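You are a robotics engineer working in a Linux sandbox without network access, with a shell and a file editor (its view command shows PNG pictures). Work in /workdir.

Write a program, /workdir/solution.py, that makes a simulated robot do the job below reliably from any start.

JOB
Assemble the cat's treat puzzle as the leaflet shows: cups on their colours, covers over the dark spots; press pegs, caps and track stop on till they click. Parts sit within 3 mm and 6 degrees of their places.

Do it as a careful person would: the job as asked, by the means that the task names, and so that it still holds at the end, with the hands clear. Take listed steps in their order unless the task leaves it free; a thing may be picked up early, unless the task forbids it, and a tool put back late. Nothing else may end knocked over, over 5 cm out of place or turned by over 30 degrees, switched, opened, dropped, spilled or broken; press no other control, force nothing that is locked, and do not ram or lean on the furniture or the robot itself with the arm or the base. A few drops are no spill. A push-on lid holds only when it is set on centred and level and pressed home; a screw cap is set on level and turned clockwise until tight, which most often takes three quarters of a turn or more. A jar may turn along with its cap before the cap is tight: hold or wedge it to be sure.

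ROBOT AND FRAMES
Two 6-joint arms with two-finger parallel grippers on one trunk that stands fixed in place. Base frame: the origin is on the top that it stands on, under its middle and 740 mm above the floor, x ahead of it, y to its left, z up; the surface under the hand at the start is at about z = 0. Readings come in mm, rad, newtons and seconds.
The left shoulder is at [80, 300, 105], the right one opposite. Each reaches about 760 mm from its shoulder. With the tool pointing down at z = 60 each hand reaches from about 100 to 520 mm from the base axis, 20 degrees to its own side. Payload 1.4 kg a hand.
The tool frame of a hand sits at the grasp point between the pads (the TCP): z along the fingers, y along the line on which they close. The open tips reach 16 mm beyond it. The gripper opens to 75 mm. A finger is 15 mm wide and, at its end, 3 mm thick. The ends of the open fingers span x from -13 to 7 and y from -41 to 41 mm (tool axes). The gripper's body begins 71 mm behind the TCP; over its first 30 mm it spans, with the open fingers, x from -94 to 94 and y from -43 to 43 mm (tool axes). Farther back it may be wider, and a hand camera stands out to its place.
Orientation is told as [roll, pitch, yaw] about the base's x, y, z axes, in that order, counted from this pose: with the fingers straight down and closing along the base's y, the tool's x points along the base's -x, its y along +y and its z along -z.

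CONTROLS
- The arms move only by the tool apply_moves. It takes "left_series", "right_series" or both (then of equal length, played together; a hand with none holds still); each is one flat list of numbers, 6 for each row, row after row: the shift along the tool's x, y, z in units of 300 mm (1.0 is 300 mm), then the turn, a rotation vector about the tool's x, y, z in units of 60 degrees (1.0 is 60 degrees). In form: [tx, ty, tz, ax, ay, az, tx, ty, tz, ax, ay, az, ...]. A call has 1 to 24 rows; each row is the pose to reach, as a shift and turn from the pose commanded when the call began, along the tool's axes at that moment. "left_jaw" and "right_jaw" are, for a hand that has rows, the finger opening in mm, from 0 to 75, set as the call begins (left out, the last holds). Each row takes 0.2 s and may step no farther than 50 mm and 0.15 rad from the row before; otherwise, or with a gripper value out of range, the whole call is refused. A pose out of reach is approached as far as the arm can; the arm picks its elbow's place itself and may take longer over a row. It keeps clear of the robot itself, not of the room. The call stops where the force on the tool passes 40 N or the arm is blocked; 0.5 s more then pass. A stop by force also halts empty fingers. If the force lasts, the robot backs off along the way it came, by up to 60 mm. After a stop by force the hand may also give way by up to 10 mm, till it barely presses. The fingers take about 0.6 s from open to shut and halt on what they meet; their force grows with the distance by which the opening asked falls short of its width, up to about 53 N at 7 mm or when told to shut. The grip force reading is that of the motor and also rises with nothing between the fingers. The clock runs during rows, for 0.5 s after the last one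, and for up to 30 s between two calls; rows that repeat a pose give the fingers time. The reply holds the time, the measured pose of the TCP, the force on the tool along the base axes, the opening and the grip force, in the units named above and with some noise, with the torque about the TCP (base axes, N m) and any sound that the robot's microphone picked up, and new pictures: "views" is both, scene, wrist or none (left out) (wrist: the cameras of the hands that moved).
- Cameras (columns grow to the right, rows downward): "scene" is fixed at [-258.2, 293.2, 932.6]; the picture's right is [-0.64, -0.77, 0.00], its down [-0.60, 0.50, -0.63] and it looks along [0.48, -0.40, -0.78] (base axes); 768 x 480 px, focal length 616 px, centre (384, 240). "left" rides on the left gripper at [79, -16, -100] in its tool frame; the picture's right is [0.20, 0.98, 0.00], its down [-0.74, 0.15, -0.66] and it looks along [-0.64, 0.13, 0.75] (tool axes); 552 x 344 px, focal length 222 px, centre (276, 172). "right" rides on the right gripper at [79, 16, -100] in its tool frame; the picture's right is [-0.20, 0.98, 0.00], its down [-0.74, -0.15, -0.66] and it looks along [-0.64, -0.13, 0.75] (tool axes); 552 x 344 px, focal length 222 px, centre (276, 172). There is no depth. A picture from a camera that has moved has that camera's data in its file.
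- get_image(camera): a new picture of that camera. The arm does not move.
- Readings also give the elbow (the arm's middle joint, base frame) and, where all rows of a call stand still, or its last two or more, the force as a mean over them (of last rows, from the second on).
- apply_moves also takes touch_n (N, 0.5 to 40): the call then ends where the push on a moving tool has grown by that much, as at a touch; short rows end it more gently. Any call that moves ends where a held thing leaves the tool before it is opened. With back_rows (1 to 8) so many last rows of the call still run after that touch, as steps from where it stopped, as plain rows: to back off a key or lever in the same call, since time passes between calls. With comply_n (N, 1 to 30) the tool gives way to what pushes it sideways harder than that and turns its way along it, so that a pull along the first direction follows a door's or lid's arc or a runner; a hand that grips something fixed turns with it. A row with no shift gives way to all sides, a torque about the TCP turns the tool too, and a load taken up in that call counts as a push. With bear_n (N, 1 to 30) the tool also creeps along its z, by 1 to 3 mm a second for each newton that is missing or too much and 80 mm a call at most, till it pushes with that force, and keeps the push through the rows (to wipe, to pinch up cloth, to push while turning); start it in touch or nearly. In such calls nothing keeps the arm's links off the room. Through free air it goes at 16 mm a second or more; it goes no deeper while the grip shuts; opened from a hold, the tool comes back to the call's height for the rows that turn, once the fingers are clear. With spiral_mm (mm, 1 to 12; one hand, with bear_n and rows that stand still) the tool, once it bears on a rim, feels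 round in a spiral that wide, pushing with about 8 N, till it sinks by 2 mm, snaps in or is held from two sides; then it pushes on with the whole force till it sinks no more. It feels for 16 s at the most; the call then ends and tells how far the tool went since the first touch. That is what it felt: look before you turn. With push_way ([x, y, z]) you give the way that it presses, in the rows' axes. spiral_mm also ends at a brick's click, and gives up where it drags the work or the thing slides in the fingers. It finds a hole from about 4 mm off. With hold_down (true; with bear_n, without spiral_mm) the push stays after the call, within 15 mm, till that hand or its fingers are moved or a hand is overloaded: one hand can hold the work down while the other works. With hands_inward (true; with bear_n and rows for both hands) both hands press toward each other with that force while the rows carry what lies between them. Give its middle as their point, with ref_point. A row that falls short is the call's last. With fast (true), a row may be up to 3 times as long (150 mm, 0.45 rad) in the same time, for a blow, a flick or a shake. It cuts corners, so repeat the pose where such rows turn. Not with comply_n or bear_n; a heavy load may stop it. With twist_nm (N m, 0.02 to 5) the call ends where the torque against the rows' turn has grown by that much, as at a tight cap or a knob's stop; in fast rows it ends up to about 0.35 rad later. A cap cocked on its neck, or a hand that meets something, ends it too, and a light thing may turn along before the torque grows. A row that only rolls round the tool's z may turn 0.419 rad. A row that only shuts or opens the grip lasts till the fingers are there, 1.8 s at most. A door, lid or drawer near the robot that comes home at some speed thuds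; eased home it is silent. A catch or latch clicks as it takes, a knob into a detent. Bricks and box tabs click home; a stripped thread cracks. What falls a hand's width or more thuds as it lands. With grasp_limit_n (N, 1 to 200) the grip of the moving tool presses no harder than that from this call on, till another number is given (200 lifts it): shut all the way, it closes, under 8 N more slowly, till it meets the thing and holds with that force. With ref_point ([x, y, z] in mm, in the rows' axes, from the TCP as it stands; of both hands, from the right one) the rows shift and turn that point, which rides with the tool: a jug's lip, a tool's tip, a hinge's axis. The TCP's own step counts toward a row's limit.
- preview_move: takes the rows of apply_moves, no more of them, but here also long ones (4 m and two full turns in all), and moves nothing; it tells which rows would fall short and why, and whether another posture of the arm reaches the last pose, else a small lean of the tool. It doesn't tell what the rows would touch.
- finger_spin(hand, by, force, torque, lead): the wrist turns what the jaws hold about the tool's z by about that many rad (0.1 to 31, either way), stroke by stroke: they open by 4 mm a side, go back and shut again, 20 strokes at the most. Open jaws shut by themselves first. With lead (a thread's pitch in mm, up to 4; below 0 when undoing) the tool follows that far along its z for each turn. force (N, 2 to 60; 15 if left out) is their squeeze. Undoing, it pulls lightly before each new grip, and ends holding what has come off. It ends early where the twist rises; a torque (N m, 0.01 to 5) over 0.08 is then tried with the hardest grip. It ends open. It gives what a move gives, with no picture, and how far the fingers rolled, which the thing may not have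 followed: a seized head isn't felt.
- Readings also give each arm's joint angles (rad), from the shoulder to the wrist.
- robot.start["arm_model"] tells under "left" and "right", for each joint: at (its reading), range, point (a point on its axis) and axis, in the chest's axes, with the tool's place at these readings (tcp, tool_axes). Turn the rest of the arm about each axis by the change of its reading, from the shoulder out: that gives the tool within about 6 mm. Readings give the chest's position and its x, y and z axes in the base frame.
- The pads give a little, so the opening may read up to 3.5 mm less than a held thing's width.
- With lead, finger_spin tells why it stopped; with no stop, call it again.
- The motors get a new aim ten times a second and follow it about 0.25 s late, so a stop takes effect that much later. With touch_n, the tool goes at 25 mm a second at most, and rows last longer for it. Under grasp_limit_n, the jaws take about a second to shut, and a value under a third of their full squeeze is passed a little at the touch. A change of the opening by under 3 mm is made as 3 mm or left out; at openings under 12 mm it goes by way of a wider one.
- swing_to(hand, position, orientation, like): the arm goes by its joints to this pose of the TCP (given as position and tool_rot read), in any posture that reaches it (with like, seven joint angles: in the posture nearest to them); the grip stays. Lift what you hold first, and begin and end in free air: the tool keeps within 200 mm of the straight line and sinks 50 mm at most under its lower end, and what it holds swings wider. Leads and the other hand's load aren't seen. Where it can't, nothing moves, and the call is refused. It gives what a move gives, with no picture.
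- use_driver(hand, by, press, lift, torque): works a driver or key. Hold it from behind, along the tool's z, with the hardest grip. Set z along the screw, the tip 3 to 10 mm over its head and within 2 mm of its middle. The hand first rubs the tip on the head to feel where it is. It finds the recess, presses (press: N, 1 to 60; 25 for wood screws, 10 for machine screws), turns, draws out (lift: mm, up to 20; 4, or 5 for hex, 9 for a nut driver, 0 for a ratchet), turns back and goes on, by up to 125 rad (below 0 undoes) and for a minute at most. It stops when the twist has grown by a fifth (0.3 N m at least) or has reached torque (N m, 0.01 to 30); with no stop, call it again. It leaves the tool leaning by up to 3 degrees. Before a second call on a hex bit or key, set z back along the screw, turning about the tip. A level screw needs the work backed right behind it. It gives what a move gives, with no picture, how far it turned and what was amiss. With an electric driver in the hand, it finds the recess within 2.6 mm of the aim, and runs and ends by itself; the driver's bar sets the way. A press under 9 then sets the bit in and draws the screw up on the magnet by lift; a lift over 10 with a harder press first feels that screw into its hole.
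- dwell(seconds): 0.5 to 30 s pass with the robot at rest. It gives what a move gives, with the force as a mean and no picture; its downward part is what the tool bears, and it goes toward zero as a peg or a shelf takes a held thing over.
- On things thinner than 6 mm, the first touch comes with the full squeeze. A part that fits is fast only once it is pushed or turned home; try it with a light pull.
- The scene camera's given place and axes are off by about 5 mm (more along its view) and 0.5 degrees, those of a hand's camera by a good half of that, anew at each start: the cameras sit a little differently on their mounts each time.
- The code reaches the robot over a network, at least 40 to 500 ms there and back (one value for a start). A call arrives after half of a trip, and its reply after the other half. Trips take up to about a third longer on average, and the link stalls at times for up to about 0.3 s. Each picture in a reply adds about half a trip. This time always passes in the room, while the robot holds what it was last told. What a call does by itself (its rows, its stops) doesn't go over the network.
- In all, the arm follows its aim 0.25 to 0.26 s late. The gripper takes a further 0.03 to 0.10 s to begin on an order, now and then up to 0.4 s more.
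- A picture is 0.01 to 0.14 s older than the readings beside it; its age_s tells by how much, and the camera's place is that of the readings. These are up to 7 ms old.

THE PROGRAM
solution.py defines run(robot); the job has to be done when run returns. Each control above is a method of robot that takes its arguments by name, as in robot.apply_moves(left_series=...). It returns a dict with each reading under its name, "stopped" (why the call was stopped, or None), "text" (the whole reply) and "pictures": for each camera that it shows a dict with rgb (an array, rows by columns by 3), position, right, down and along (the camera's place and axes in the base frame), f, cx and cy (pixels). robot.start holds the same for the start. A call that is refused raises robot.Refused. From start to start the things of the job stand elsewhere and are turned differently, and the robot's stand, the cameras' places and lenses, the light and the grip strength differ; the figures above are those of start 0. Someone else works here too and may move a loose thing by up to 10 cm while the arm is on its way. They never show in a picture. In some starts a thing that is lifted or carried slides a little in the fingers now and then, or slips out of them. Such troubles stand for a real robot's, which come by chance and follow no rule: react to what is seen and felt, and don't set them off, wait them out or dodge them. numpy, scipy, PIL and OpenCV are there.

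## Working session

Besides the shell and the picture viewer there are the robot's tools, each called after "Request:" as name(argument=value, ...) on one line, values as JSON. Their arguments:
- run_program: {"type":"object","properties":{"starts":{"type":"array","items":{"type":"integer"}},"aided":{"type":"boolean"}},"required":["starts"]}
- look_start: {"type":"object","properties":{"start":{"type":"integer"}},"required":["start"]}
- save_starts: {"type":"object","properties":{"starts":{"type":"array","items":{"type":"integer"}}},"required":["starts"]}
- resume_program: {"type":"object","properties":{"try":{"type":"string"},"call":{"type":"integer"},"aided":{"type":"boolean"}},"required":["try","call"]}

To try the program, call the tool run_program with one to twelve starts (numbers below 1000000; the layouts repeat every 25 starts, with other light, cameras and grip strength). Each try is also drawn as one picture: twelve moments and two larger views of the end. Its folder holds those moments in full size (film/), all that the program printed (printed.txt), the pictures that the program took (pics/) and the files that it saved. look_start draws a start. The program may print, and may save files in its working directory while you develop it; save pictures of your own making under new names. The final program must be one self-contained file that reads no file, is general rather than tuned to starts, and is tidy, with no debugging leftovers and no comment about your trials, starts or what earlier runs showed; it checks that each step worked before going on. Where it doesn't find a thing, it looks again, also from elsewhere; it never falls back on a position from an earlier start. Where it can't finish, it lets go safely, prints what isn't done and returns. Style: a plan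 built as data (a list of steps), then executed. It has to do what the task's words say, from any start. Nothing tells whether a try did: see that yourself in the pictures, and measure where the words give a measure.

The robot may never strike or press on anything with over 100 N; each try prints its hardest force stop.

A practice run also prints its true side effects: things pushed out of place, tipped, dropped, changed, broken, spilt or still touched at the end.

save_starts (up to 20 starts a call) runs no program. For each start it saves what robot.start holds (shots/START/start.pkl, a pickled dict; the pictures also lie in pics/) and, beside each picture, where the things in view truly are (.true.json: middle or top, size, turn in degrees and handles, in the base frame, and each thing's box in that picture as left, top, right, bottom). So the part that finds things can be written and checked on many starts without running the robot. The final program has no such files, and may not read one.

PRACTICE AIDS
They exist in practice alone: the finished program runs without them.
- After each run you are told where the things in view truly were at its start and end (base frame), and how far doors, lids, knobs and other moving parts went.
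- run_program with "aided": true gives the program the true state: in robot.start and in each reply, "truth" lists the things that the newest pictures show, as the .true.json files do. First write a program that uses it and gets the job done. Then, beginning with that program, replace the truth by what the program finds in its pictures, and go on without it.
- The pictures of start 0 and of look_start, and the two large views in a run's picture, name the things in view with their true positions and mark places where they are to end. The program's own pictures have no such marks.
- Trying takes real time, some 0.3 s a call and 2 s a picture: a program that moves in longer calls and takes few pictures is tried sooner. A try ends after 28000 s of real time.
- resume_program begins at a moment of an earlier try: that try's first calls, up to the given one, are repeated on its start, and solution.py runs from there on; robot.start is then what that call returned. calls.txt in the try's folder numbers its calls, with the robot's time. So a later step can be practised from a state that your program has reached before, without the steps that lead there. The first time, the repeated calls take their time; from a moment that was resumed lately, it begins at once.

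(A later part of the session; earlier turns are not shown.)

```bash
cd /workdir/src; cat survey.py fitting.py
```

```text
from handle import *

# ---------------------------------------------------------------- looking round
LANDMARKS = np.array([(*place, 0) for place in [*WELLS.values(), *POSTS, STOP_HOLE, PINS[0], (-170, TRACK), (-83, TRACK), (145, -70)]])


class Survey:
    """Views of the table from the hands' cameras, and how often each patch of it has been seen."""

    def __init__(self, hands):
        self.hands, self.world, self.gauge = hands, hands.world, hands.gauge
        self.views = []
        self.random = np.random.default_rng(0)

    def lay_out(self):
        """The patches of the table where a loose part may lie."""
        cells = block(np.arange(0, 700, 30.0), self.gauge.x[-2] + np.arange(-630, 631, 30.0), (10,))
        self.cells = cells[Room(self.world).height(cells, 0) < 45]
        self.seen = np.zeros(len(self.cells))

    def in_sight(self, hand, cameras, points):
        """From 0 to 1 for each camera pose and point: how well the point shows there."""
        lens = Picture(self.world.robot.start["pictures"][hand])
        mask = self.world.gripper_mask(lens, hand, 75)
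        seen_at = carry(inv(cameras), points)
        pixels, far = lens.project(seen_at), np.linalg.norm(seen_at, axis=-1)
        steep = (cameras[:, None, 2, 3] - points[:, 2]) / far
        return lens.inside(pixels, 14) * (lens.at(mask, pixels) == 0) * (seen_at[..., 2] > 0) * ramp(far, 560, 380) * ramp(steep, 0.35, 0.65)

    def stands(self, hand, room):
        """Postures from which a hand's camera looks down on the table."""
        q = self.random.uniform((-2.0, -0.7, 0.7, -0.4, -0.7, -1.95), (2.0, 1.2, 2.6, 1.43, 0.7, 1.95), (16000, 6))
        tools, mount = self.gauge.tool(hand, q), self.gauge.mount(hand)
        q = q[(tools[:, 2, 3] > 95) & (tools[:, 2, 3] < 280) & (tools[:, 2, :3] @ mount[:3, 2] < -0.55) & (tools[:, 2, 2] < -0.6)]
        below, nearby, gap = room.clearance(hand, q, hand_balls(hand, 75))
        q = q[(below > 15) & (nearby > 5) & (gap > 35)]
        return q, self.gauge.tool(hand, q) @ mount

    def view(self, q, room, reach=0):
        hands = self.hands
        hands.travel(q, room, jaw=75)
        picture = hands.look()
        fit = self.world.sight_board(picture, reach)
        self.views.append(picture)
        self.seen += self.in_sight(hands.arm.hand, picture.stance.camera()[None], self.cells)[0]
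        return picture, fit

    def calibrate(self, hand, room):
        """Look at the board from postures that differ as much as they can."""
        self.hands.use(hand, room)
        q, cameras = self.stands(hand, room)
        shows = self.in_sight(hand, cameras, carry(self.gauge.board(), LANDMARKS)).mean(1)
        covers = self.in_sight(hand, cameras, self.cells)
        novelty, good = np.full(len(q), 1.0), 0
        for _ in range(12):
            worth = ramp(shows / shows.max(), 0.15, 0.75) * novelty * (1 + covers @ 0.3 ** self.seen / 150) if good > 1 else shows * np.minimum(novelty, 0.6)
            k = worth.argmax()
            novelty = np.minimum(novelty if good else 9, np.linalg.norm((q - q[k]) * (1, 1.5, 1, 1, 1, 0.5), axis=1))
            picture, fit = self.view(q[k], room, np.inf if good < 1 else 0 if fit.trusted else 15)
            dbg(hand, "cal", fit.agree, fit.seen)  #D
            good += fit.trusted
            if good <= 2:
                self.world.sight_fingers(self.hands.arm, picture)
            if good == 6:
                return
        raise Trouble("the board was not seen well enough")

    def sweep(self, hand, room, wanted, least):
        """Take the view that shows most of the wanted patches, if it shows enough of them."""
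        q, cameras = self.stands(hand, room)
        worth = self.in_sight(hand, cameras, self.cells) @ wanted
        if worth.max() < least:
            return None
        self.hands.use(hand, room)
        return self.view(q[worth.argmax()], room)[0]

    def find_board(self):
        """A first fix from the scene camera; the leaflet may stand anywhere behind the board."""
        scene = Picture(self.world.robot.start["pictures"]["scene"])
        yaw = match_board(scene, scene.place, deg(np.arange(0, 360, 8)))[3]
        self.gauge.set_board(*match_board(scene, scene.place, yaw + deg(np.arange(-6, 7, 2)))[1:])
        self.lay_out()
        self.world.leaflet = [pose((505, self.gauge.x[-2] + side, 0)) for side in (-130, 130)]

    def find_leaflet(self, room):
        sheet = carry(pose((545, self.gauge.x[-2], 0), rot(1, deg(28))), block((0,), (-180, -60, 60, 180), (30, 110, 190)))

        def shows(picture):
            seen_at = carry(inv(picture.stance.camera()), sheet)
            pixels = picture.project(seen_at)
            return (picture.inside(pixels) & (picture.at(picture.hidden, pixels) == 0) & (seen_at[:, 2] > 50)).sum()

        q, cameras = self.stands(self.hands.arm.hand, room)
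        seen_at = carry(inv(cameras), sheet)
        self.view(q[(self.views[-1].inside(self.views[-1].project(seen_at), 10) & (seen_at[..., 1] < 0)).sum(1).argmax()], room)
        self.hands.travel(PARKED, room, look=False)
        scene = Picture(self.world.robot.get_image(camera="scene")["pictures"]["scene"])
        views = [(p, p.stance.camera()) for p in sorted(self.views, key=shows)[-3:]] + [(scene, scene.place)]
        leaflet, match = match_leaflet(views, self.gauge.x[-2])
        dbg("leaflet", leaflet[:2, 3], match)  #D
        if match > 0.35:
            self.world.leaflet = [leaflet]

    def take_stock(self, counts):
        """Calibrate both arms on the board, look over the whole table and list the parts, `counts` of each colour."""
        self.find_board()
        room = Room(self.world, floor=55)
        hands = sorted(HANDS, key=lambda hand: -abs(ARM_BASE[hand][1] - self.gauge.x[-2]))
        self.hands.use(hands[1], room)
        for hand in hands:
            self.calibrate(hand, room)
            for _ in range(5):
                if self.sweep(hand, room, ramp(self.seen, 1.4, 0.3), 14) is None:
                    break
        self.find_leaflet(room)
        sightings = [part for picture in self.views for part in spot(self.world, picture, counts)]
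        for colour, count in counts.items():
            self.world.parts += [p for p in tally(sightings, colour, self.world.parts)[:count] if p.worth > 0.3 or p.kind == "cup"]
        dbg_stock(self)  #D
        self.views.clear()

    def search(self, colour, near, refuted):
        """Look for a part that is not where it should be: round that place first, then everywhere."""
        world, room = self.world, Room(self.world, floor=55)
        self.lay_out()
        pictures, sightings = [self.hands.look()], []
        others = [p for p in world.loose() if not p.lost]
        for radius, enough in ((220, 0.8), (220, 1.8), (2000, 0.8), (2000, 1.8)):
            for hand in sorted(HANDS, key=lambda hand: hand != self.hands.arm.hand):
                for _ in range(6):
                    sightings += [p for picture in pictures for p in spot(world, picture, [colour], fallen=True)]
                    found = [p for p in tally(sightings, colour, others) if all(np.linalg.norm(p.middle() - place) > 12 for place in refuted)]
                    dbg("search", colour, [(p.middle().round(), round(p.worth, 2)) for p in found[:3]])  #D
                    if found and found[0].worth > (0.7 if enough < 1 else 0.35):
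                        return found[0]
                    wanted = (self.seen < enough) * (np.linalg.norm((self.cells - near)[:, :2], axis=1) < radius)
                    picture = self.sweep(hand, room, wanted, 5)
                    pictures = [picture] if picture else []
                    self.views.clear()
                    if not pictures:
                        break
        return None
from survey import *

# ---------------------------------------------------------------- putting a part into its place on the board
FLEX = 0.135  # mm that the arm bends for each newton, unseen by its readings
KNUCKLE = np.array([-0.5, 0.0, 16.0])  # the middle of the shut fingers' ends


class Fitter:
    """Ways to mount the part in hand. Each takes the part's goal, a pose in the board's frame."""

    def __init__(self, hands):
        self.hands, self.world, self.gauge = hands, hands.world, hands.gauge
        self.bias = np.zeros(3)

    def on_board(self):
        """The pose of the part in hand in the board's frame."""
        return shifted(inv(self.gauge.board()) @ self.hands.arm.tool @ self.hands.held, self.bias)

    def place(self, goal):
        """Where the part is, from its goal along the board's axes."""
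        return (self.on_board() - goal)[:3, 3]

    def tool_for(self, goal, offset):
        return self.gauge.board() @ shifted(goal, offset - self.bias) @ inv(self.hands.held)

    def learn_height(self, above):
        """Take in a touch that came this much early. A camera errs mostly along its line of sight."""
        sight = (self.on_board() - inv(self.gauge.board()) @ self.hands.arm.stance().camera())[:3, 3]
        self.bias = self.bias - 0.6 * np.clip(above, -4, 4) * unit(sight) / min(unit(sight)[2], -0.6)

    def look(self):
        """See anew where the board lies and how the part sits in the fingers."""
        hands = self.hands
        picture = hands.look()
        moved = hands.part and hands.sight_held(picture, self.world.in_place(hands.part, self.on_board(), picture))
        for doubt, reach in ((0.5, 0), (6, 20), (50, np.inf)):
            self.gauge.loosen_board(doubt)
            fit = self.world.sight_board(picture, reach)
            dbg_board(self, picture, fit, reach)  #D
            if fit.trusted and moved:
                raise Shifted("the part has shifted in the fingers")
            if fit.trusted:
                return picture
        raise Trouble("the board is not in sight")

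    def hover(self, goal, offset, room):
        self.bias, self.hands.arm.clicks = np.zeros(3), 0
        for _ in range(2):
            self.hands.go(self.tool_for(goal, offset), room)
            self.look()
            if np.linalg.norm(self.place(goal) - offset) < 12:
                break

    def sink(self, goal, mouth, seat):
        """Let the part bear lightly on its place and stir it where it sticks; True once it has come down to its seat."""
        arm, point = self.hands.arm, self.hands.held[:3, 3]
        arm.dip(point, self.place(goal)[2] - mouth + 5.5)
        level, stirred = mouth, False
        for _ in range(10):
            self.hands.check_hold()
            height = self.place(goal)[2]
            dbg("  sink", self.place(goal), "stirred" * stirred, dbg_true(self))  #D
            if arm.clicks or height < seat + 1 + 0.15 * (mouth - seat):
                return True
            if height < level - 2.2:
                level, stirred = height, False
                arm.nudge(shifted(arm.tool, -min(height - seat + 4, 8) * UPWARD), point, rows=3, free=False)
            elif not stirred and not arm.halted:
                stirred = True
                arm.stir(point, 4.5)
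            else:
                break
        if level == mouth:
            self.learn_height(height - mouth + 0.8)
        return False

    def find_way_in(self, goal, mouth, seat):
        """Try the likeliest spots till the part goes in. It meets the board `mouth` above its goal and sinks to `seat` by itself."""
        hands, arm = self.hands, self.hands.arm
        spots = block(*[np.arange(-5, 5.1, 0.4)] * 2, (0,))
        caught = ramp(np.linalg.norm(spots[:, None] - spots, axis=-1), 2.2, 0.4)
        odds = np.exp(-np.linalg.norm(spots, axis=1) / 0.7)
        for _ in range(8):
            spot = spots[(caught @ odds).argmax()]
            for _ in range(3):
                hands.slide(self.tool_for(goal, spot + (0, 0, mouth + 3.5)), 10, look=True)
                self.look()
                off, tilt = self.place(goal) - spot, np.arccos(min(self.on_board()[2, 2], 1))
                if 1.2 < off[2] - mouth < 7 and np.linalg.norm(off[:2]) < 4 and tilt < deg(2.5):
                    break
            arm.trim(hands.held[:3, 3], carry(self.gauge.board(), goal[:3, 3] - self.bias + spot + (0, 0, mouth - 0.5)))
            dbg("aimed", spot[:2], self.place(goal), "tilt", np.degrees(tilt), "bias", self.bias)  #D
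            if self.sink(goal, mouth, seat):
                self.look()
                off = self.place(goal)
                dbg("in", off, dbg_true(self))  #D
                if arm.clicks or (np.linalg.norm(off[:2]) < 4 and off[2] < mouth - 1.5):
                    return
            odds *= 1 - 0.8 * caught[(caught @ odds).argmax()]
            arm.dip(hands.held[:3, 3], min(self.place(goal)[2] - mouth, 0) - 3)
        raise Trouble("the part found no way in")

    def press(self, point, forces, travel):
        """Push a point of the tool down harder and harder, till something clicks or it has gone too far; then ease off."""
        arm = self.hands.arm
        give = jacobian(arm.hand, arm.q, point)[2] / STIFFNESS
        rest, top, force = arm.centred(), carry(arm.tool, point)[2], 0
        for stronger in forces:
            if arm.clicks or arm.halted or top - carry(arm.tool, point)[2] > travel + 1.3 * FLEX * force + 3:
                break
            arm.send(rest - give * np.linspace(force, stronger, 3)[1:, None], free=False)
            force = stronger
            dbg("press", force, top - carry(arm.tool, point)[2], arm.reply[arm.hand + "_ft_force"], arm.clicks, dbg_true(self))  #D
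        arm.stay(2)
        return arm.clicks > 0

    def leave(self, part, t):
        """Let go of a part that should now have the pose t on the board; True if it is seen there or near by."""
        if self.hands.part:
            self.hands.release(9)
        part.t, part.mounted, part.lost = t, True, False
        return self.inspect(part, self.look())

    def inspect(self, part, picture):
        """Fit a mounted part in a picture; False if it is not seen."""
        board = self.gauge.board()
        fit = self.world.sight_part(picture, self.world.in_place(part, part.t, picture), board @ part.t, (2.5, 2.5, 0.4), (0.01, 0.01, 0.08), 10)
        dbg_done(self, picture, part, fit)  #D
        if fit.share < 0.4 or fit.agree < 15:
            return False
        part.t = inv(board) @ fit.pose
        return True

    def disown(self, part, why):
        """A part that was left on the board is not mounted after all."""
        part.t, part.mounted = self.gauge.board() @ part.t, False
        raise Trouble(why)

    def snap_on(self, goal, room, mouth, seat):
        """Set the part on its pin and press it home: in the grip first, else with the shut fingertips on its top."""
        hands, part = self.hands, self.hands.part
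        self.hover(goal, (0, 0, mouth + 18), room)
        self.find_way_in(goal, mouth, seat)
        if not self.press(hands.held[:3, 3], (13, 20, 26, 32), seat):
            axes = hands.arm.tool[:3, :3]
            if not self.leave(part, shifted(goal, (0, 0, seat))) or np.linalg.norm((part.t - goal)[:2, 3]) > 3:
                self.disown(part, "the part did not get onto its pin")
            tool = pose(carry(self.gauge.board() @ goal, (0, 0, part.length + seat)) - axes @ KNUCKLE, axes)
            hands.slide(shifted(tool, 10 * UPWARD), jaw=0)
            hands.arm.settle(shifted(tool, 4 * UPWARD), KNUCKLE, within=1.0)
            hands.touch_down(tool, KNUCKLE)
            clicked = self.press(KNUCKLE, (15, 23, 30, 36, 42), seat)
            hands.slide(shifted(hands.arm.tool, RISE), look=True)
            if not clicked:
                self.disown(part, "the part did not click")
        self.leave(part, goal)
        part.t = goal

    def drop_in(self, goal, room, mouth, lead=0):
        """Lower the part into a loose fit; a thinner pin may lead the way, from `lead` above the mouth."""
        part = self.hands.part
        self.hover(goal, (0, 0, mouth + lead + 15), room)
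        if lead:
            self.hands.slide(self.tool_for(goal, (0, 0, mouth + lead + 3)), 10)
        self.find_way_in(goal, mouth, 0)
        self.hands.touch_down(self.tool_for(goal, self.place(goal) * (1, 1, 0)), self.hands.held[:3, 3])
        if not self.leave(part, goal) or np.linalg.norm((part.t - goal)[:2, 3]) > 3.5:
            self.disown(part, "the part is not seated")

    def slide_in(self, goal, room, entry):
        """Set the part on the board at `entry` along the track, and push it from there to its goal."""
        hands = self.hands
        start, mouth = entry - goal[0, 3], TRACK_MOUTH - goal[0, 3]
        self.hover(goal, (start, 0, 22), room)
        hands.slide(self.tool_for(goal, (start, 0, 3)), 10)
        height = hands.touch_down(self.tool_for(goal, (start, 0, 0)), hands.held[:3, 3])
        dbg("slider down", height)  #D
        if height is None:
            raise Trouble("the board was not felt")
        self.learn_height(height + 0.3)
        for side in (0, 0, 1.2, -1.2, 0, 2.2, -2.2, 0):
            hands.slide(self.tool_for(goal, (mouth + 4, side, -0.5)), 6, look=True, free=False)
            self.look()
            if abs(self.place(goal)[1] - side) > 0.9:
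                hands.arm.nudge(self.tool_for(goal, (mouth + 4, side, -0.5)), hands.held[:3, 3], free=False)
            dbg("at mouth", side, self.place(goal) - (mouth, 0, 0))  #D
            hands.slide(self.tool_for(goal, (mouth - 9, side, -0.8)), 5, free=False)
            dbg("entered", self.place(goal) - (mouth, 0, 0), dbg_true(self))  #D
            if self.place(goal)[0] < mouth - 4:
                return self.slide_along(goal)
        raise Trouble("the slider found no way in")

    def slide_along(self, goal):
        """Push a slider along the track toward its goal in short strokes, easing off where it sticks, and leave it."""
        hands, part, stuck = self.hands, self.hands.part, 0
        try:
            while abs(self.place(goal)[0]) > 0.9 and stuck < 3:
                along = self.place(goal)[0]
                aim = along - np.clip(along, -20, 20)
                hands.slide(self.tool_for(goal, (aim, 0, 0)), 7, look=abs(aim) < 20, free=False)
                dbg("slid", aim, self.place(goal), dbg_true(self))  #D
                stuck += 0.1 + 0.6 * (abs(along) < 3)
                if abs(self.place(goal)[0] - aim) > 7:
                    stuck += 0.7
                    hands.slide(self.tool_for(goal, (self.place(goal)[0] + 3 * np.sign(along), 0, 0.5)), 5, look=True, free=False)
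                    self.look()
                elif abs(aim) < 20:
                    self.look()
        except Trouble as trouble:
            print("slider:", trouble)
        self.leave(part, shifted(goal, self.place(goal) * (1, 0, 0)))

    def swing(self, goal):
        """Turn a cover about its post to its goal, and leave it."""
        hands = self.hands
        hands.slide(self.tool_for(goal, (0, 0, 0)), 5, free=False)
        hands.arm.settle(self.tool_for(goal, (0, 0, 0)), PAD, within=1.0, tries=2, free=False)
        self.leave(hands.part, goal)
```

```bash
cd /workdir/src; cat job.py debug.py; ls ../runs | tail -20; cat ../tmp/d.sh ../tmp/sub.py ../tmp/v.py
```

```text
from fitting import *

# ---------------------------------------------------------------- the job
PLAN = (  # in the leaflet's order: name, colour, place on the board, the way to mount it and its measures
    [(f"slider {n + 1}", "teal", (u, TRACK, 0), Fitter.slide_in, dict(entry=29)) for n, u in enumerate((-127.6, -83, -38.4))]
    + [("track stop", "black", (*STOP_HOLE, -14), Fitter.snap_on, dict(mouth=14, seat=3.5))]
    + [(f"cover {n + 1}", "purple", (*post, 0), Fitter.drop_in, dict(mouth=7.7, lead=8.8)) for n, post in enumerate(POSTS)]
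    + [(f"cap {n + 1}", "white", (*post, 9), Fitter.snap_on, dict(mouth=7.5, seat=2.5)) for n, post in enumerate(POSTS)]
    + [(f"peg {n + 1}", "orange", (*pin, 0), Fitter.snap_on, dict(mouth=7.8, seat=3.3)) for n, pin in enumerate(PINS)]
    + [(f"{colour} cup", colour, (*well, -14), Fitter.drop_in, dict(mouth=14)) for colour, well in WELLS.items()])
ATTEMPTS = 12


class Job:
    def __init__(self, robot):
        self.world = World(robot)
        self.hands = Hands(self.world)
        self.survey, self.fitter = Survey(self.hands), Fitter(self.hands)
        self.random = np.random.default_rng(0)
        self.refuted, self.chosen, self.retake = [], None, False

    def best(self, options, part):
        """The cheapest option; the more often the part has failed, the more the choice varies."""
        if not options:
            raise Trouble("there is no way to move the part")
        return min(options, key=lambda o: o[0] + 2 * min(part.failures, 4) * self.random.random())

    def choose(self, colour):
        """A loose part of this colour; one that has got lost is searched for first."""
        parts = self.world.loose(colour)
        lost = [p for p in parts if p.lost]
        if lost or not parts:
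            found = self.survey.search(colour, lost[0].middle() if lost else self.world.gauge.board()[:3, 3], self.refuted)
            self.world.parts = [p for p in self.world.parts if p not in lost[:1]] + [found] * bool(found)
            if found is None:
                raise Trouble("no such part was found")
            return found
        return min(parts, key=lambda p: (p.failures // 2, rest_of(p.t) != UP, np.linalg.norm(p.middle() - self.hands.arm.tool[:3, 3])))

    def recognise(self, part, picture):
        """Fit a loose part in a close view, and tell its ends apart: a peg's by its outline, the stop's by its hole."""
        guesses = [part.t]
        if part.kind == "peg" and rest_of(part.t) == SIDE:
            middle = part.middle() * (1, 1, 0)
            guesses.append(pose(middle, rot(2, np.pi)) @ pose(-middle) @ part.t)
        fits = [self.world.sight_part(picture, part.shapes, t, (8, 8, 0.2), (0.003, 0.003, 0.2), 22) for t in guesses]
        fit = max(fits, key=lambda f: f.agree)
        dbg_part(self, picture, part, fits)  #D
        if fit.share < 0.45 or fit.agree < 20:
            self.refuted.append(part.middle())
            part.lost = True
            raise Trouble("the part is not where it was")
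        part.t = turned_to(fit.pose, part.t[:3, 1]) if part.round and rest_of(part.t) != SIDE else fit.pose
        if part.kind == "stop" and wrong_way_round(picture, part, fit.t):
            part.t = part.t @ pose((0, 0, part.length), rot(1, np.pi))

    def take(self, part, transfer):
        """Look at the part from close by and, if it lies as was thought, pick it up in the way that suits its goal."""
        hands, room = self.hands, Room(self.world)
        cost, hand, tool, width = self.best([(o[0] + 1.5 * (o[1] != hands.arm.hand), *o[1:]) for o in transfer.picks()], part)
        hold = inv(part.t) @ tool
        dbg("take", hand, "cost %.1f" % cost, "lean %.0f" % np.degrees(np.arcsin(tool[2, 0])), part.middle(), rest_of(part.t))  #D
        hands.use(hand, room)
        hands.go(shifted(tool, RISE), room, width + 15)
        picture = hands.look()
        self.recognise(part, picture)
        shift, turn = np.linalg.norm(untwist(inv(tool) @ part.t @ hold).reshape(2, 3), axis=1)
        if shift < 14 and turn < 0.25:
            if shift > 4 or turn > 0.1:
                hands.slide(shifted(part.t @ hold, RISE * 0.8))
            hands.pick_up(part, hold, width, picture)

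    def fetch(self, part, goals):
        """Get a part into a hold from which it can be mounted, standing it up or handing it over by way of the table."""
        hands, transfer = self.hands, None
        for _ in range(16):
            if transfer is None or rest_of(part.t) not in transfer.rests:
                transfer = Transfer(self.world, part, goals)
            if not hands.part:
                self.retake = False
                self.take(part, transfer)
                continue
            _, final, t = self.best([o for o in transfer.puts(hands.arm.hand, hands.held) if not (o[1] and self.retake)], part)
            if final:
                return t, transfer.room
            hands.set_down(t, transfer.room)
        raise Trouble("no good hold was found")

    def mount(self, colour, place, way, measures):
        part = self.chosen = self.hands.part or self.choose(colour)
        goals = [pose(place)] + [pose((measures["entry"], *place[1:]))] if "entry" in measures else [pose(place)]
        turn, room = self.fetch(part, goals)
        part.goal = goals[0] @ turn
        way(self.fitter, part.goal, room, **measures)
        self.refuted.clear()
        return part

    def straighten(self, part, just_seen):
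        """See that a slider or a cover is at its goal; if it is not, take it by its knob and bring it there."""
        hands, fitter = self.hands, self.fitter
        holds = np.concatenate([hold_of(part, YAWS, deg(lean)) for lean in (-15, 0, 15)])

        def off():
            return np.linalg.norm((carry(part.t, part.grip) - carry(part.goal, part.grip))[:2]) > 1.7

        if just_seen and not off():
            return
        room = Room(self.world, part)
        costs = [np.maximum(*[board_costs(room, hand, part, t @ holds) for t in (part.t, part.goal)]) + 3 * (hand != hands.arm.hand) for hand in HANDS]
        _, hand, hold = self.best([(costs[n][k], HANDS[n], holds[k]) for n, k in np.argwhere(np.isfinite(costs))], part)
        hands.use(hand, room)
        hands.go(shifted(self.world.gauge.board() @ part.t @ hold, RISE), Room(self.world), part.width + 12)
        if not fitter.inspect(part, fitter.look()):
            raise Trouble("the part is not seen at its place")
        if off():
            hands.grasp(part, self.world.gauge.board() @ part.t, hold, part.width)
            fitter.bias = np.zeros(3)
            (fitter.slide_along if part.kind == "slider" else fitter.swing)(part.goal)
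        if off():
            raise Trouble("the part is still off its place")

    def recover(self):
        """Get the hand clear after a trouble."""
        hands = self.hands
        with suppress(Trouble):
            if hands.part and hands.part.mounted:
                return hands.release(9)
            if not hands.part:
                hands.arm.stay(2, jaw=max(hands.arm.opening, 25), grasp_limit_n=200)
            hands.slide(shifted(hands.arm.tool, UPWARD * np.clip(110 - hands.arm.tool[2, 3], 5, 45)), look=True)

    def do(self, name, colour, place, way, measures):
        """Mount the part of a step unless it is on the board, and see that it sits right; False if that keeps failing."""
        dbg_step(self, name)  #D
        for _ in range(ATTEMPTS):
            there = [p for p in self.world.parts if p.mounted and np.allclose(p.goal[:3, 3], place) and p.colour == colour]
            self.chosen = there[0] if there else None
            try:
                part = self.chosen or self.mount(colour, place, way, measures)
                if not part.round:
                    self.straighten(part, just_seen=not there)
                return True
            except Trouble as trouble:
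                print(f"{name}: {trouble}")
                dbg("TROUBLE", trouble)  #D
                self.retake = self.retake or not isinstance(trouble, Shifted)
                if self.chosen:
                    self.chosen.failures += 1
                self.recover()
        return False

    def finish(self):
        """Set down what is still in hand, and get the hands clear."""
        hands = self.hands
        for _ in range(3):
            with suppress(Trouble):
                if hands.part:
                    transfer = Transfer(self.world, hands.part, [pose((*STOP_HOLE, 0))])
                    hands.set_down(self.best([o for o in transfer.puts(hands.arm.hand, hands.held) if not o[1]], hands.part)[2], transfer.room)
                return hands.travel(PARKED, Room(self.world), look=False)
            self.recover()


def run(robot):
    robot = dbg_wrap(robot)  #D
    job = Job(robot)
    colours = [step[1] for step in PLAN]
    left = list(PLAN)
    left = dbg_plan(left)  #D
    job, left = dbg_resume(job, left)  #D
    try:
        if not job.world.parts:  #D
            job.survey.take_stock({colour: colours.count(colour) for colour in (*WELLS, "teal", "purple", "orange", "black", "white")})
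        while left and job.do(*left[0]):
            left.pop(0)
        left = left or [step for step in dbg_plan(PLAN) if not job.do(*step)]
    except (Trouble, robot.Refused) as trouble:
        print(trouble)
    job.finish()
    print("not done: " + ", ".join(step[0] for step in left) if left else "the puzzle is assembled")
    dbg_end(job)  #D
"""development only"""
import sys,time,pickle,os,numpy as np
np.set_printoptions(precision=1,suppress=True,linewidth=200)
class _S: robot=None; f=None; n=0; only=None; pics=True
def dbg(*a):
    if _S.robot is None: return
    if _S.f is None: _S.f=open('dbg.txt','w',buffering=1)
    print('%d'%_S.robot.n,*[round(float(x),1) if isinstance(x,(float,np.floating)) else x for x in a],file=_S.f)
class _Log:
    def __init__(s,r): s._r=r; s.start=r.start; s.Refused=r.Refused; s.n=0; s.truth=r.start.get('truth'); s.out=open('calls.pkl','wb'); s.clock=0
    def __getattr__(s,name):
        f=getattr(s._r,name)
        def g(**k):
            try: o=f(**k)
            except s.Refused as e: dbg('REFUSED',name,e); raise
            s.n+=1; s.clock=o.get('clock',s.clock)
            s.truth=o.get('truth') or s.truth
            pickle.dump(dict(n=s.n,name=name,args=k,o={a:b for a,b in o.items() if a not in('pictures',)}),s.out); s.out.flush()
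            extra=' / '.join(l for l in o.get('text','').split('\n') if not l.startswith(('clock','left_','right_','chest','picture','left:','right:','scene:')) and l.strip())
            if o.get('stopped') or 'heard' in extra or 'out of reach' in extra: dbg('   !!',o.get('stopped') or '',extra[:200])
            return o
        return g
def dbg_wrap(r):
    _S.robot=_Log(r)
    if getattr(_S,'resume',None): _S.robot.start=pickle.load(open('/workdir/shots/0/start.pkl','rb'))
    return _S.robot
def dbg_plan(P): return [s for k,s in enumerate(P) if _S.only is None or k in _S.only]
def _shot(pic,items,tag):
    if not _S.pics or _S.robot is None: return
    import cv2; from see import outline,carry
    im=cv2.resize((pic.rgb*255).astype(np.uint8),None,fx=2,fy=2,interpolation=cv2.INTER_CUBIC)
    for S,t,hid in items:
        pts,n,o=outline(pic,S,t,hid)
        for p in pic.project(carry(t,pts)): cv2.circle(im,tuple(np.round((p+.5)*2-.5).astype(int).tolist()),0,(255,0,255),-1)
    os.makedirs('o',exist_ok=True); cv2.imwrite('o/%04d_%s.jpg'%(_S.robot.n,tag),im[::-1,::-1,::-1],[cv2.IMWRITE_JPEG_QUALITY,92])
def _keep(pic,tag,**k):
    if not _S.pics or _S.robot is None: return
    os.makedirs('k',exist_ok=True); st=pic.stance
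    pickle.dump(dict(rgb=(pic.rgb*255).round().astype(np.uint8),f=pic.f,centre=pic.centre,gripper=np.packbits(pic.gripper>0),camera=st.camera(),mount=st.gauge.mount(st.hand),board=st.gauge.board(),truth=_S.robot.truth,**k),open('k/%04d_%s.pkl'%(_S.robot.n,tag),'wb'))
def _near(kind,c):
    T=[t for t in _S.robot.truth or [] if kind in t['name']]
    return min(T,key=lambda t:np.linalg.norm(np.array(t['centre'])-c)) if T else None
def _centre(part,t):
    from kin import carry
    return carry(t,(23*(part.kind=='cover'),0,part.length/2))
def _board():
    from kin import pose,rot
    b=_near('board',0); _S.B=pose((*b['centre'][:2],30),rot(2,np.radians(b['yaw']))) if b else getattr(_S,'B',None); return _S.B
def _true(part,c,goal):
    from kin import carry,inv
    t=_near(part.kind,c); B=_board()
    return 'true %s t%s'%(carry(inv(B),t['centre'])-_centre(part,goal),t['tilt'])+(' y%.0f'%((t['yaw']-np.degrees(np.arctan2(B[1,0],B[0,0]))+90)%180-90) if not part.round else '') if t and B is not None else ''
def dbg_true(F):
    H=F.hands
    return _true(H.part,_centre(H.part,H.arm.tool@H.held),H.part.goal) if H.part and _S.robot.truth else ''
def dbg_held(H,pic,shapes,near,fit):
    from see import untwist,inv,carry
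    from plan import PAD
    eye=inv(H.gauge.mount(H.arm.hand)); g=eye@H.taken; m=inv(eye)@fit.t@inv(H.taken)
    dbg('held %d/%d'%(near.agree,near.seen),carry(m,PAD)-PAD,np.degrees(untwist(m)[3:]),'SLID %d/%d'%(fit.agree,fit.seen) if fit is not near else '')
    _S.item=(shapes,fit.t,pic.gripper); _shot(pic,[_S.item],'held'); _keep(pic,'held',kind=H.part.kind,colour=H.part.colour,guess=g,doubt=0)
def dbg_step(J,name):
    dbg('=====',name,'clock %.0f cpu %.0f'%(_S.robot.clock,time.process_time()))
    os.makedirs('s',exist_ok=True)
    class P(pickle.Pickler):
        def persistent_id(s,o): return 'robot' if o is _S.robot else 'start' if o is _S.robot.start else None
    f='s/%04d.pkl'%_S.robot.n
    if not os.path.exists(f):
        with open(f,'wb') as o: P(o).dump((J,name,{k:v for k,v in _S.robot.start.items()}))
def dbg_resume(J,left):
    if not getattr(_S,'resume',None): return J,left
    class U(pickle.Unpickler):
        def persistent_load(s,k): return _S.robot if k=='robot' else _S.robot.start
    J,name,start=U(open(_S.resume,'rb')).load(); _S.robot.start=start; _S.robot.n=int(_S.resume[-8:-4])
    return J,left[[s[0] for s in left].index(name):]
def dbg_end(J): dbg('END clock %.0f cpu %.0f'%(_S.robot.clock,time.process_time()))
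def dbg_board(F,pic,fit,reach):
    from find import BOARD
    dbg('board %d/%d'%(fit.agree,fit.seen),reach or '',F.gauge.x[-3:]*(1,1,57.3))
    if F.hands.part or not fit.trusted: _shot(pic,[(BOARD,fit.t,pic.hidden)]+[_S.item]*bool(F.hands.part),'held')
def dbg_part(J,pic,part,fits):
    f=max(fits,key=lambda f:f.agree); c=_centre(part,f.pose); t=_near(part.kind,c) if _S.robot else None
    dbg('part',['%d/%d'%(f.agree,f.seen) for f in fits],(f.pose-part.t)[:3,3],'axis %.0f'%np.degrees(np.arctan2(*f.pose[1::-1,2 if abs(f.pose[2,2])<.7 else 0])),('true',c-t['centre'],t['yaw'],t['tilt']) if t else '')
    _shot(pic,[(part.shapes,f.t,pic.gripper)],'part'); _keep(pic,'part',kind=part.kind,colour=part.colour,guess=part.t,t=f.t)
def dbg_done(J,pic,part,fit):
    from see import inv,carry; from find import BOARD
    B=J.world.gauge.board()
    dbg('DONE %d/%d'%(fit.agree,fit.seen),carry(inv(B)@fit.pose,part.grip)-carry(part.goal,part.grip),_true(part,_centre(part,B@part.t),part.goal) if _S.robot.truth else '')
    _shot(pic,[(J.world.in_place(part,part.t,pic),fit.t,pic.gripper),(BOARD,inv(pic.stance.camera())@B,pic.hidden)],'done'); _keep(pic,'done',kind=part.kind,colour=part.colour,guess=B@part.t)
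def dbg_stock(S):
    dbg('stock',' '.join('%s(%.0f,%.0f)%.1f'%(p.colour[:3],*p.middle()[:2],p.worth) for p in S.world.parts),len(S.views),'views clock %.0f cpu %.0f'%(_S.robot.clock,time.process_time()))
014_start0
014_start25
015_start0
016_start0
016_start1
016_start2
016_start3
016_start4
016_start5
016_start6
016_start7
017_start1
017_start4
018_start4
019_start1
019_start7
020_start1
020_start2
020_start3
020_start7
#!/bin/bash
# d.sh RUN a b [exclude-regex]
awk -v a=$2 -v b=$3 '$1>=a && $1<=b' /workdir/runs/$1/dbg.txt | grep -v "${4:-XXXX}" | sed 's/\[ */[/g; s/  */ /g; s/ \]/]/g; s/np.float64//g' | cut -c1-${W:-150}
def sub(f,*pairs):
    f='/workdir/src/'+f; s=open(f).read()
    for a,b in pairs:
        assert s.count(a)==1,(f,s.count(a),a); s=s.replace(a,b)
    open(f,'w').write(s)
def cut(f,a,b,new):
    f='/workdir/src/'+f; s=open(f).read(); i=s.index(a); j=s.index(b,i) if b else len(s)
    open(f,'w').write(s[:i]+new+s[j:])
"v.py RUN cols halfsize zoom n1 n2 ... : raw crops round the part (k/*.pkl); prefix o = overlay"
import sys,glob,pickle; sys.path.insert(0,'/workdir/src')
from vw import *
def kept(run,n):
    f=sorted(glob.glob(f'/workdir/runs/{run}/k/{int(n):04d}_*'))[0]; return f,pickle.load(open(f,'rb'))
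def centre(d):
    p=Part(d['kind'],d['colour']); t=d.get('t',d['guess'] if 'doubt' in d else inv(d['camera'])@d['guess']); c=carry(t,p.points.mean(0)); return c[:2]/c[2]*d['f']+d['centre']
if __name__=='__main__':
    run,cols,h,z=sys.argv[1],int(sys.argv[2]),int(sys.argv[3]),float(sys.argv[4]); ims=[]; gam=float(os.environ.get('G',1))
    for a in sys.argv[5:]:
        if '_' in a: run=a; continue
        f,d=kept(run,a.lstrip('o')); px=centre(d); im=d['rgb']; s=1
        if a[0]=='o': im=cv2.imread(f.replace('/k/','/o/').replace('.pkl','.jpg'))[::-1,::-1,::-1]; s=2
        M=np.array([[s/z,0,(px[0]-h)*s],[0,s/z,(px[1]-h)*s]]); n=int(2*h*z)
        im=(cv2.warpAffine(im.copy(),M,(n,n),flags=cv2.WARP_INVERSE_MAP|cv2.INTER_CUBIC)[::-1,::-1]/255.).astype(np.float32)**gam; im=im.copy()
        cv2.putText(im,run[-2:]+' '+f.split('/')[-1][:-4],(2,12),0,.4,(1,1,0)); ims.append(im)
    tile(ims,cols)
```

```bash
cd /workdir/tmp; ./d.sh 020_start3 25 135
```

```text
25 left cal 398 568
26 left cal 670 854
27 left cal 891 998
38 leaflet [557. 119.4] 0.8
38 stock red(632,431)1.8 yel(433,612)3.4 gre(299,501)4.4 blu(455,274)6.2 tea(481,99)5.5 tea(410,-164)5.0 tea(277,-104)3.4 pur(139,452)4.0 pur(366,730)
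38 ===== slider 1 clock 136 cpu 36
38 take left cost 0.9 lean 0 [481.4 99.2 20.4] 0
39 part ['75/89'] [0. -1.6 -0.6] axis 133 ('true', array([-1.5, -1.4, -0.7]), 134.0, 0)
41 grasp [-0.3 -0. -0.6] opening 16.8 56.2
42 held 67/77 [-1.3 0.1 -0.3] [-0.4 -1.9 -0.5] 
43 held 66/71 [-0.2 -0. 0.] [-0. -1.4 0.4] 
43 board 432/513 [310.2 198. 269.]
45 slider down -0.0
46 held 65/75 [-0.2 -0. -0.] [-0.1 -0.9 0.1] 
46 board 389/454 [310.3 198.3 269.]
46 at mouth 0 [5.4 0.4 0.2]
47 entered [-4.8 -0. 0.2] true [141.7 0.2 2.] t4 y1
48 slid 120.9 [133.6 0.6 0.7] true [139.9 -0.6 2.] t6 y1
49 held 53/57 [-0.1 -0. 0.] [-0. -1. 0.2] 
49 board 365/419 [311.3 200.9 268.2]
50 slid 120.4 [130.8 0.9 0.7] true [138. -0.5 2.] t5 y2
51 held 54/57 [-0.2 -0. 0.] [-0. -1.1 0.] 
51 board 372/424 [312.2 203.6 267.3]
52 slid 117.6 [122.5 1.7 -0.] true [125.9 0.8 1.] t3 y0
53 slid 102.5 [113.8 0.8 0.1] true [127. 0.8 1.] t3 y1
54 held 39/41 [-0.2 0.1 -0.] [-0.2 -1.3 -0.1] 
54 board 156/448 [312.2 203.6 267.3]
54 board 373/427 20 [312.3 213.1 265.9]
55 slid 107.4 [107.3 0.1 -0.6] true [109.1 -0.5 1.] t1 y0
56 slid 87.3 [88.2 0. -0.4] true [90. -0.8 1.] t1 y-1
57 slid 68.2 [68.9 -0.6 -0.7] true [71. -1.1 0.] t1 y0
58 slid 48.9 [49.6 -0.5 -0.9] true [50.9 -0.5 0.] t1 y0
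59 slid 29.6 [30.1 -0.4 -0.8] true [31.9 -0.8 0.] t1 y-1
61 board 693/781 [312.3 213.7 265.9]
61 DONE 14/34 [29.9 -0. -0.] true [31.9 -0.8 0.] t0 y-1
62 board 596/643 [312.4 214.1 265.9]
62 DONE 13/29 [27.3 0.2 0.] true [31.9 -0.8 0.] t0 y-1
62 TROUBLE the part is not seen at its place
65 board 442/610 [312.4 214.7 266.]
65 DONE 17/34 [30.2 0. -0.] true [31.9 -0.8 0.] t0 y-1
67 grasp [0.4 0.8 0.8] opening 16.8 56.2
68 slid 10.6 [12. -0.9 -0.6] true [13.9 -1.1 0.] t0 y0
68 held 17/20 [0.2 0. 0.1] [-0.1 1.2 0.1] 
68 board 385/516 [312.3 214.9 265.9]
69 slid 0.0 [2.2 -0.6 -0.5] true [2.8 -0.9 0.] t1 y0
69 held 16/18 [0.2 0.1 0.1] [-0.1 1.5 0.1] 
69 board 329/460 [312.4 215. 265.9]
70 slid 0.0 [0.8 -0.1 -0.1] true [0.8 -0. 1.] t1 y1
70 held 17/18 [0.2 0. 0.1] [-0.1 1.3 0.] 
70 board 326/457 [312.4 214.3 265.8]
72 board 359/502 [312.1 213.8 265.8]
72 DONE 15/32 [-0.7 0.1 0.] true [1.8 0.1 0.] t0 y0
72 ===== track stop clock 222 cpu 42
72 take left cost 20.0 lean -45 [231.7 -271.8 10.] 1
74 part ['58/60'] [-1. 0.2 -0.5] axis 112 ('true', array([-0.6, -1.7, -0.5]), -68.0, 90)
74 end 42 ratio 0.12
74 take right cost 20.7 lean 37 [230.4 -271.7 9.5] 1
77 part ['58/60'] [1.1 -0.9 0.] axis -68 ('true', array([0.4, -2.7, -0.5]), -68.0, 90)
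79 table at 0.4
81 grasp [1.1 -0.3 0.] opening 19.3 56.3
82 held 46/46 [-0.4 -0.1 -0.3] [0.1 -0. -0.6] 
84 held 44/45 [-0.1 -0. 0.] [0. -0.6 -0.1] 
86 down at 0.6
88 take left cost 1.5 lean 0 [140.1 -84.6 21.] 0
92 part ['50/51'] [-1. -2.5 -0.2] axis 121 ('true', array([-1.9, -1.1, -0.2]), -60.0, 0)
92 end 42 ratio 1.04
94 grasp [0.5 0. 0.3] opening 19.3 56.1
95 held 32/32 [-0.1 0.1 0.1] [-0.3 -2. -0.] 
97 held 25/32 [0.1 -0. 0.1] [0. -0.3 0.] 
97 board 464/505 [312.5 214. 265.9]
98 held 27/32 [0.1 -0. 0.1] [0.1 -0. 0.] 
98 board 430/464 [312.6 213.7 265.9]
101 aimed [-0.2 -0.2] [0.4 1.5 17.] tilt 0.1 bias [0. 0. 0.]
102 sink [-0.2 -1.5 7.7] true [0. -0.4 9.] t3
103 sink [0.1 -0.5 5.8] true [-0.1 0.6 7.] t3
104 held 25/29 [0.2 0. 0.1] [0.1 1.4 -0.] 
104 board 397/433 [312.4 213.8 265.9]
104 in [1.1 -0.4 5.9] true [-0.1 0.6 7.] t3
105 press 13 6.6 [1.1, -2.0, 5.7] 0 true [-1. 0.5 1.] t3
106 press 20 7.5 [0.5, -2.3, 11.6] 0 true [-1. 0.5 1.] t3
107 !! left joints allow a turn about the tool's z of: [4.014, -0.175] / heard: snap
107 press 26 8.5 [-0.7, -0.5, 16.8] 1 true [-0.1 0.6 0.] t2
110 board 472/545 [312.5 213.9 265.9]
110 DONE 21/46 [1.2 0.4 -0.] true [0. -0.4 0.] t0
110 ===== cover 1 clock 303 cpu 48
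110 take left cost 2.0 lean 0 [139.1 452.3 10.] 0
111 part ['90/92'] [2.5 -0.5 -0.1] axis -121 ('true', array([-0.6, 0.9, -0.3]), -121.0, 0)
113 grasp [-1. -0.2 0.5] opening 12.6 55.5
114 held 70/80 [-0. 0.2 0.2] [-0.2 -0.7 -0.1] 
115 held 77/79 [0.1 0.2 0.1] [-0.2 0.2 0.3] 
115 board 612/702 [312.6 214.2 265.8]
117 held 72/79 [0.2 0.1 0.1] [-0.2 0.2 -0.] 
117 board 581/680 [312.9 213.6 265.8]
122 aimed [-0.2 -0.2] [-0.6 0.4 10.5] tilt 0.3 bias [0. 0. 0.]
123 sink [-0.3 -1.4 2.9] true [-0.3 0.1 3.] t2 y0
124 sink [-0.6 -0.2 0.3] true [-0.3 0.1 1.] t2 y0
125 held 73/79 [0. 0.1 0.] [-0. 0.3 -0.2] 
125 board 578/672 [312.5 214.1 265.8]
125 in [-0.4 -0.4 0.2] true [-0.3 0.1 1.] t2 y0
128 board 585/671 [312.4 213.9 265.8]
128 DONE 83/88 [-0.8 -0.3 -0.] true [-0.3 0.1 0.] t0 y0
128 ===== cap 1 clock 332 cpu 50
128 take left cost 0.3 lean 0 [351.5 438.8 11.3] 0
129 part ['44/51'] [-0. 1.4 -0.] axis -1 ('true', array([-0.6, 2.1, 0.]), -104.0, 0)
131 table at -0.7
134 grasp [-1.2 -0.5 -0.9] opening 20.4 56.3
135 held 24/37 [2.2 -0. 0.9] [0. -61.3 0.] SLID 32/36
```

```bash
cd /workdir/tmp; G=0.8 python v.py 020_start2 4 55 2.6 o77 o81 o88 o91 o99 o107 020_start3 o62 020_start7 o836; cat vw.py k.py
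```

```text
import sys; sys.path.insert(0,'/workdir/exp')
from ex2 import *
from survey import *
import glob
def revive(p):
    p.rgb=p.rgb.astype(np.float32)/255; p.soft=cv2.GaussianBlur(p.rgb,(0,0),.6); p.hsv=hsv_of(p.soft); return p
def loadv(run):
    d=sorted(glob.glob(f'/workdir/runs/{run}'))[-1]; V=pickle.load(open(d+'/views.pkl','rb')); L=pickle.load(open(d+'/log.pkl','rb'))
    W=World(type('R',(),dict(start=L['start']))()); W.gauge=V['gauge']
    if len(W.gauge.x)==63:
        W=World(W.robot); W.gauge.x=pickle.load(open('/workdir/tmp/x%s.pkl'%d[-1],'rb')); W.gauge.x[18:24]=0; W.gauge.x[54:60]=0; W.gauge.cov*=1e-3
        for p in V['views']: p.stance.gauge=W.gauge
    T={}
    for o in [L['start']]+[e['o'] for e in L['log']]:
        for t in o.get('truth') or []: T[(t['name'],tuple(t['centre'][:2]))]=t
    return W,[revive(p) for p in V['views']],list(T.values()),L
def tile(ims,cols,sc=1):
    h,w=ims[0].shape[:2]; out=np.zeros((h*((len(ims)+cols-1)//cols),w*cols,3),np.uint8)
    for k,i in enumerate(ims): out[k//cols*h:k//cols*h+h,k%cols*w:k%cols*w+w]=i if i.dtype==np.uint8 else (np.clip(i,0,1)*255).astype(np.uint8)
    Image.fromarray(cv2.resize(out,None,fx=sc,fy=sc,interpolation=cv2.INTER_AREA if sc<1 else cv2.INTER_CUBIC)).save('/workdir/tmp/a.png')
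import sys,glob,pickle; sys.path.insert(0,'/workdir/src')
from vw import *
np.set_printoptions(precision=1,suppress=True,linewidth=200)
def K(run,n):
    f=sorted(glob.glob(f'/workdir/runs/{run}/k/{int(n):04d}_*'))[0]; return Kf(f)
def Kf(f):
    d=pickle.load(open(f,'rb')); p=Picture.__new__(Picture); p.rgb=d['rgb']; revive(p); p.f=d['f']; p.centre=d['centre']; p.height,p.width=p.rgb.shape[:2]
    p.gripper=np.unpackbits(d['gripper']).reshape(p.height,p.width); p.hidden=p.gripper; d['file']=f; return p,d
def generic(S): return [Shape(s.points,None,solid=s.solid,weight=s.weight) for s in S]
```

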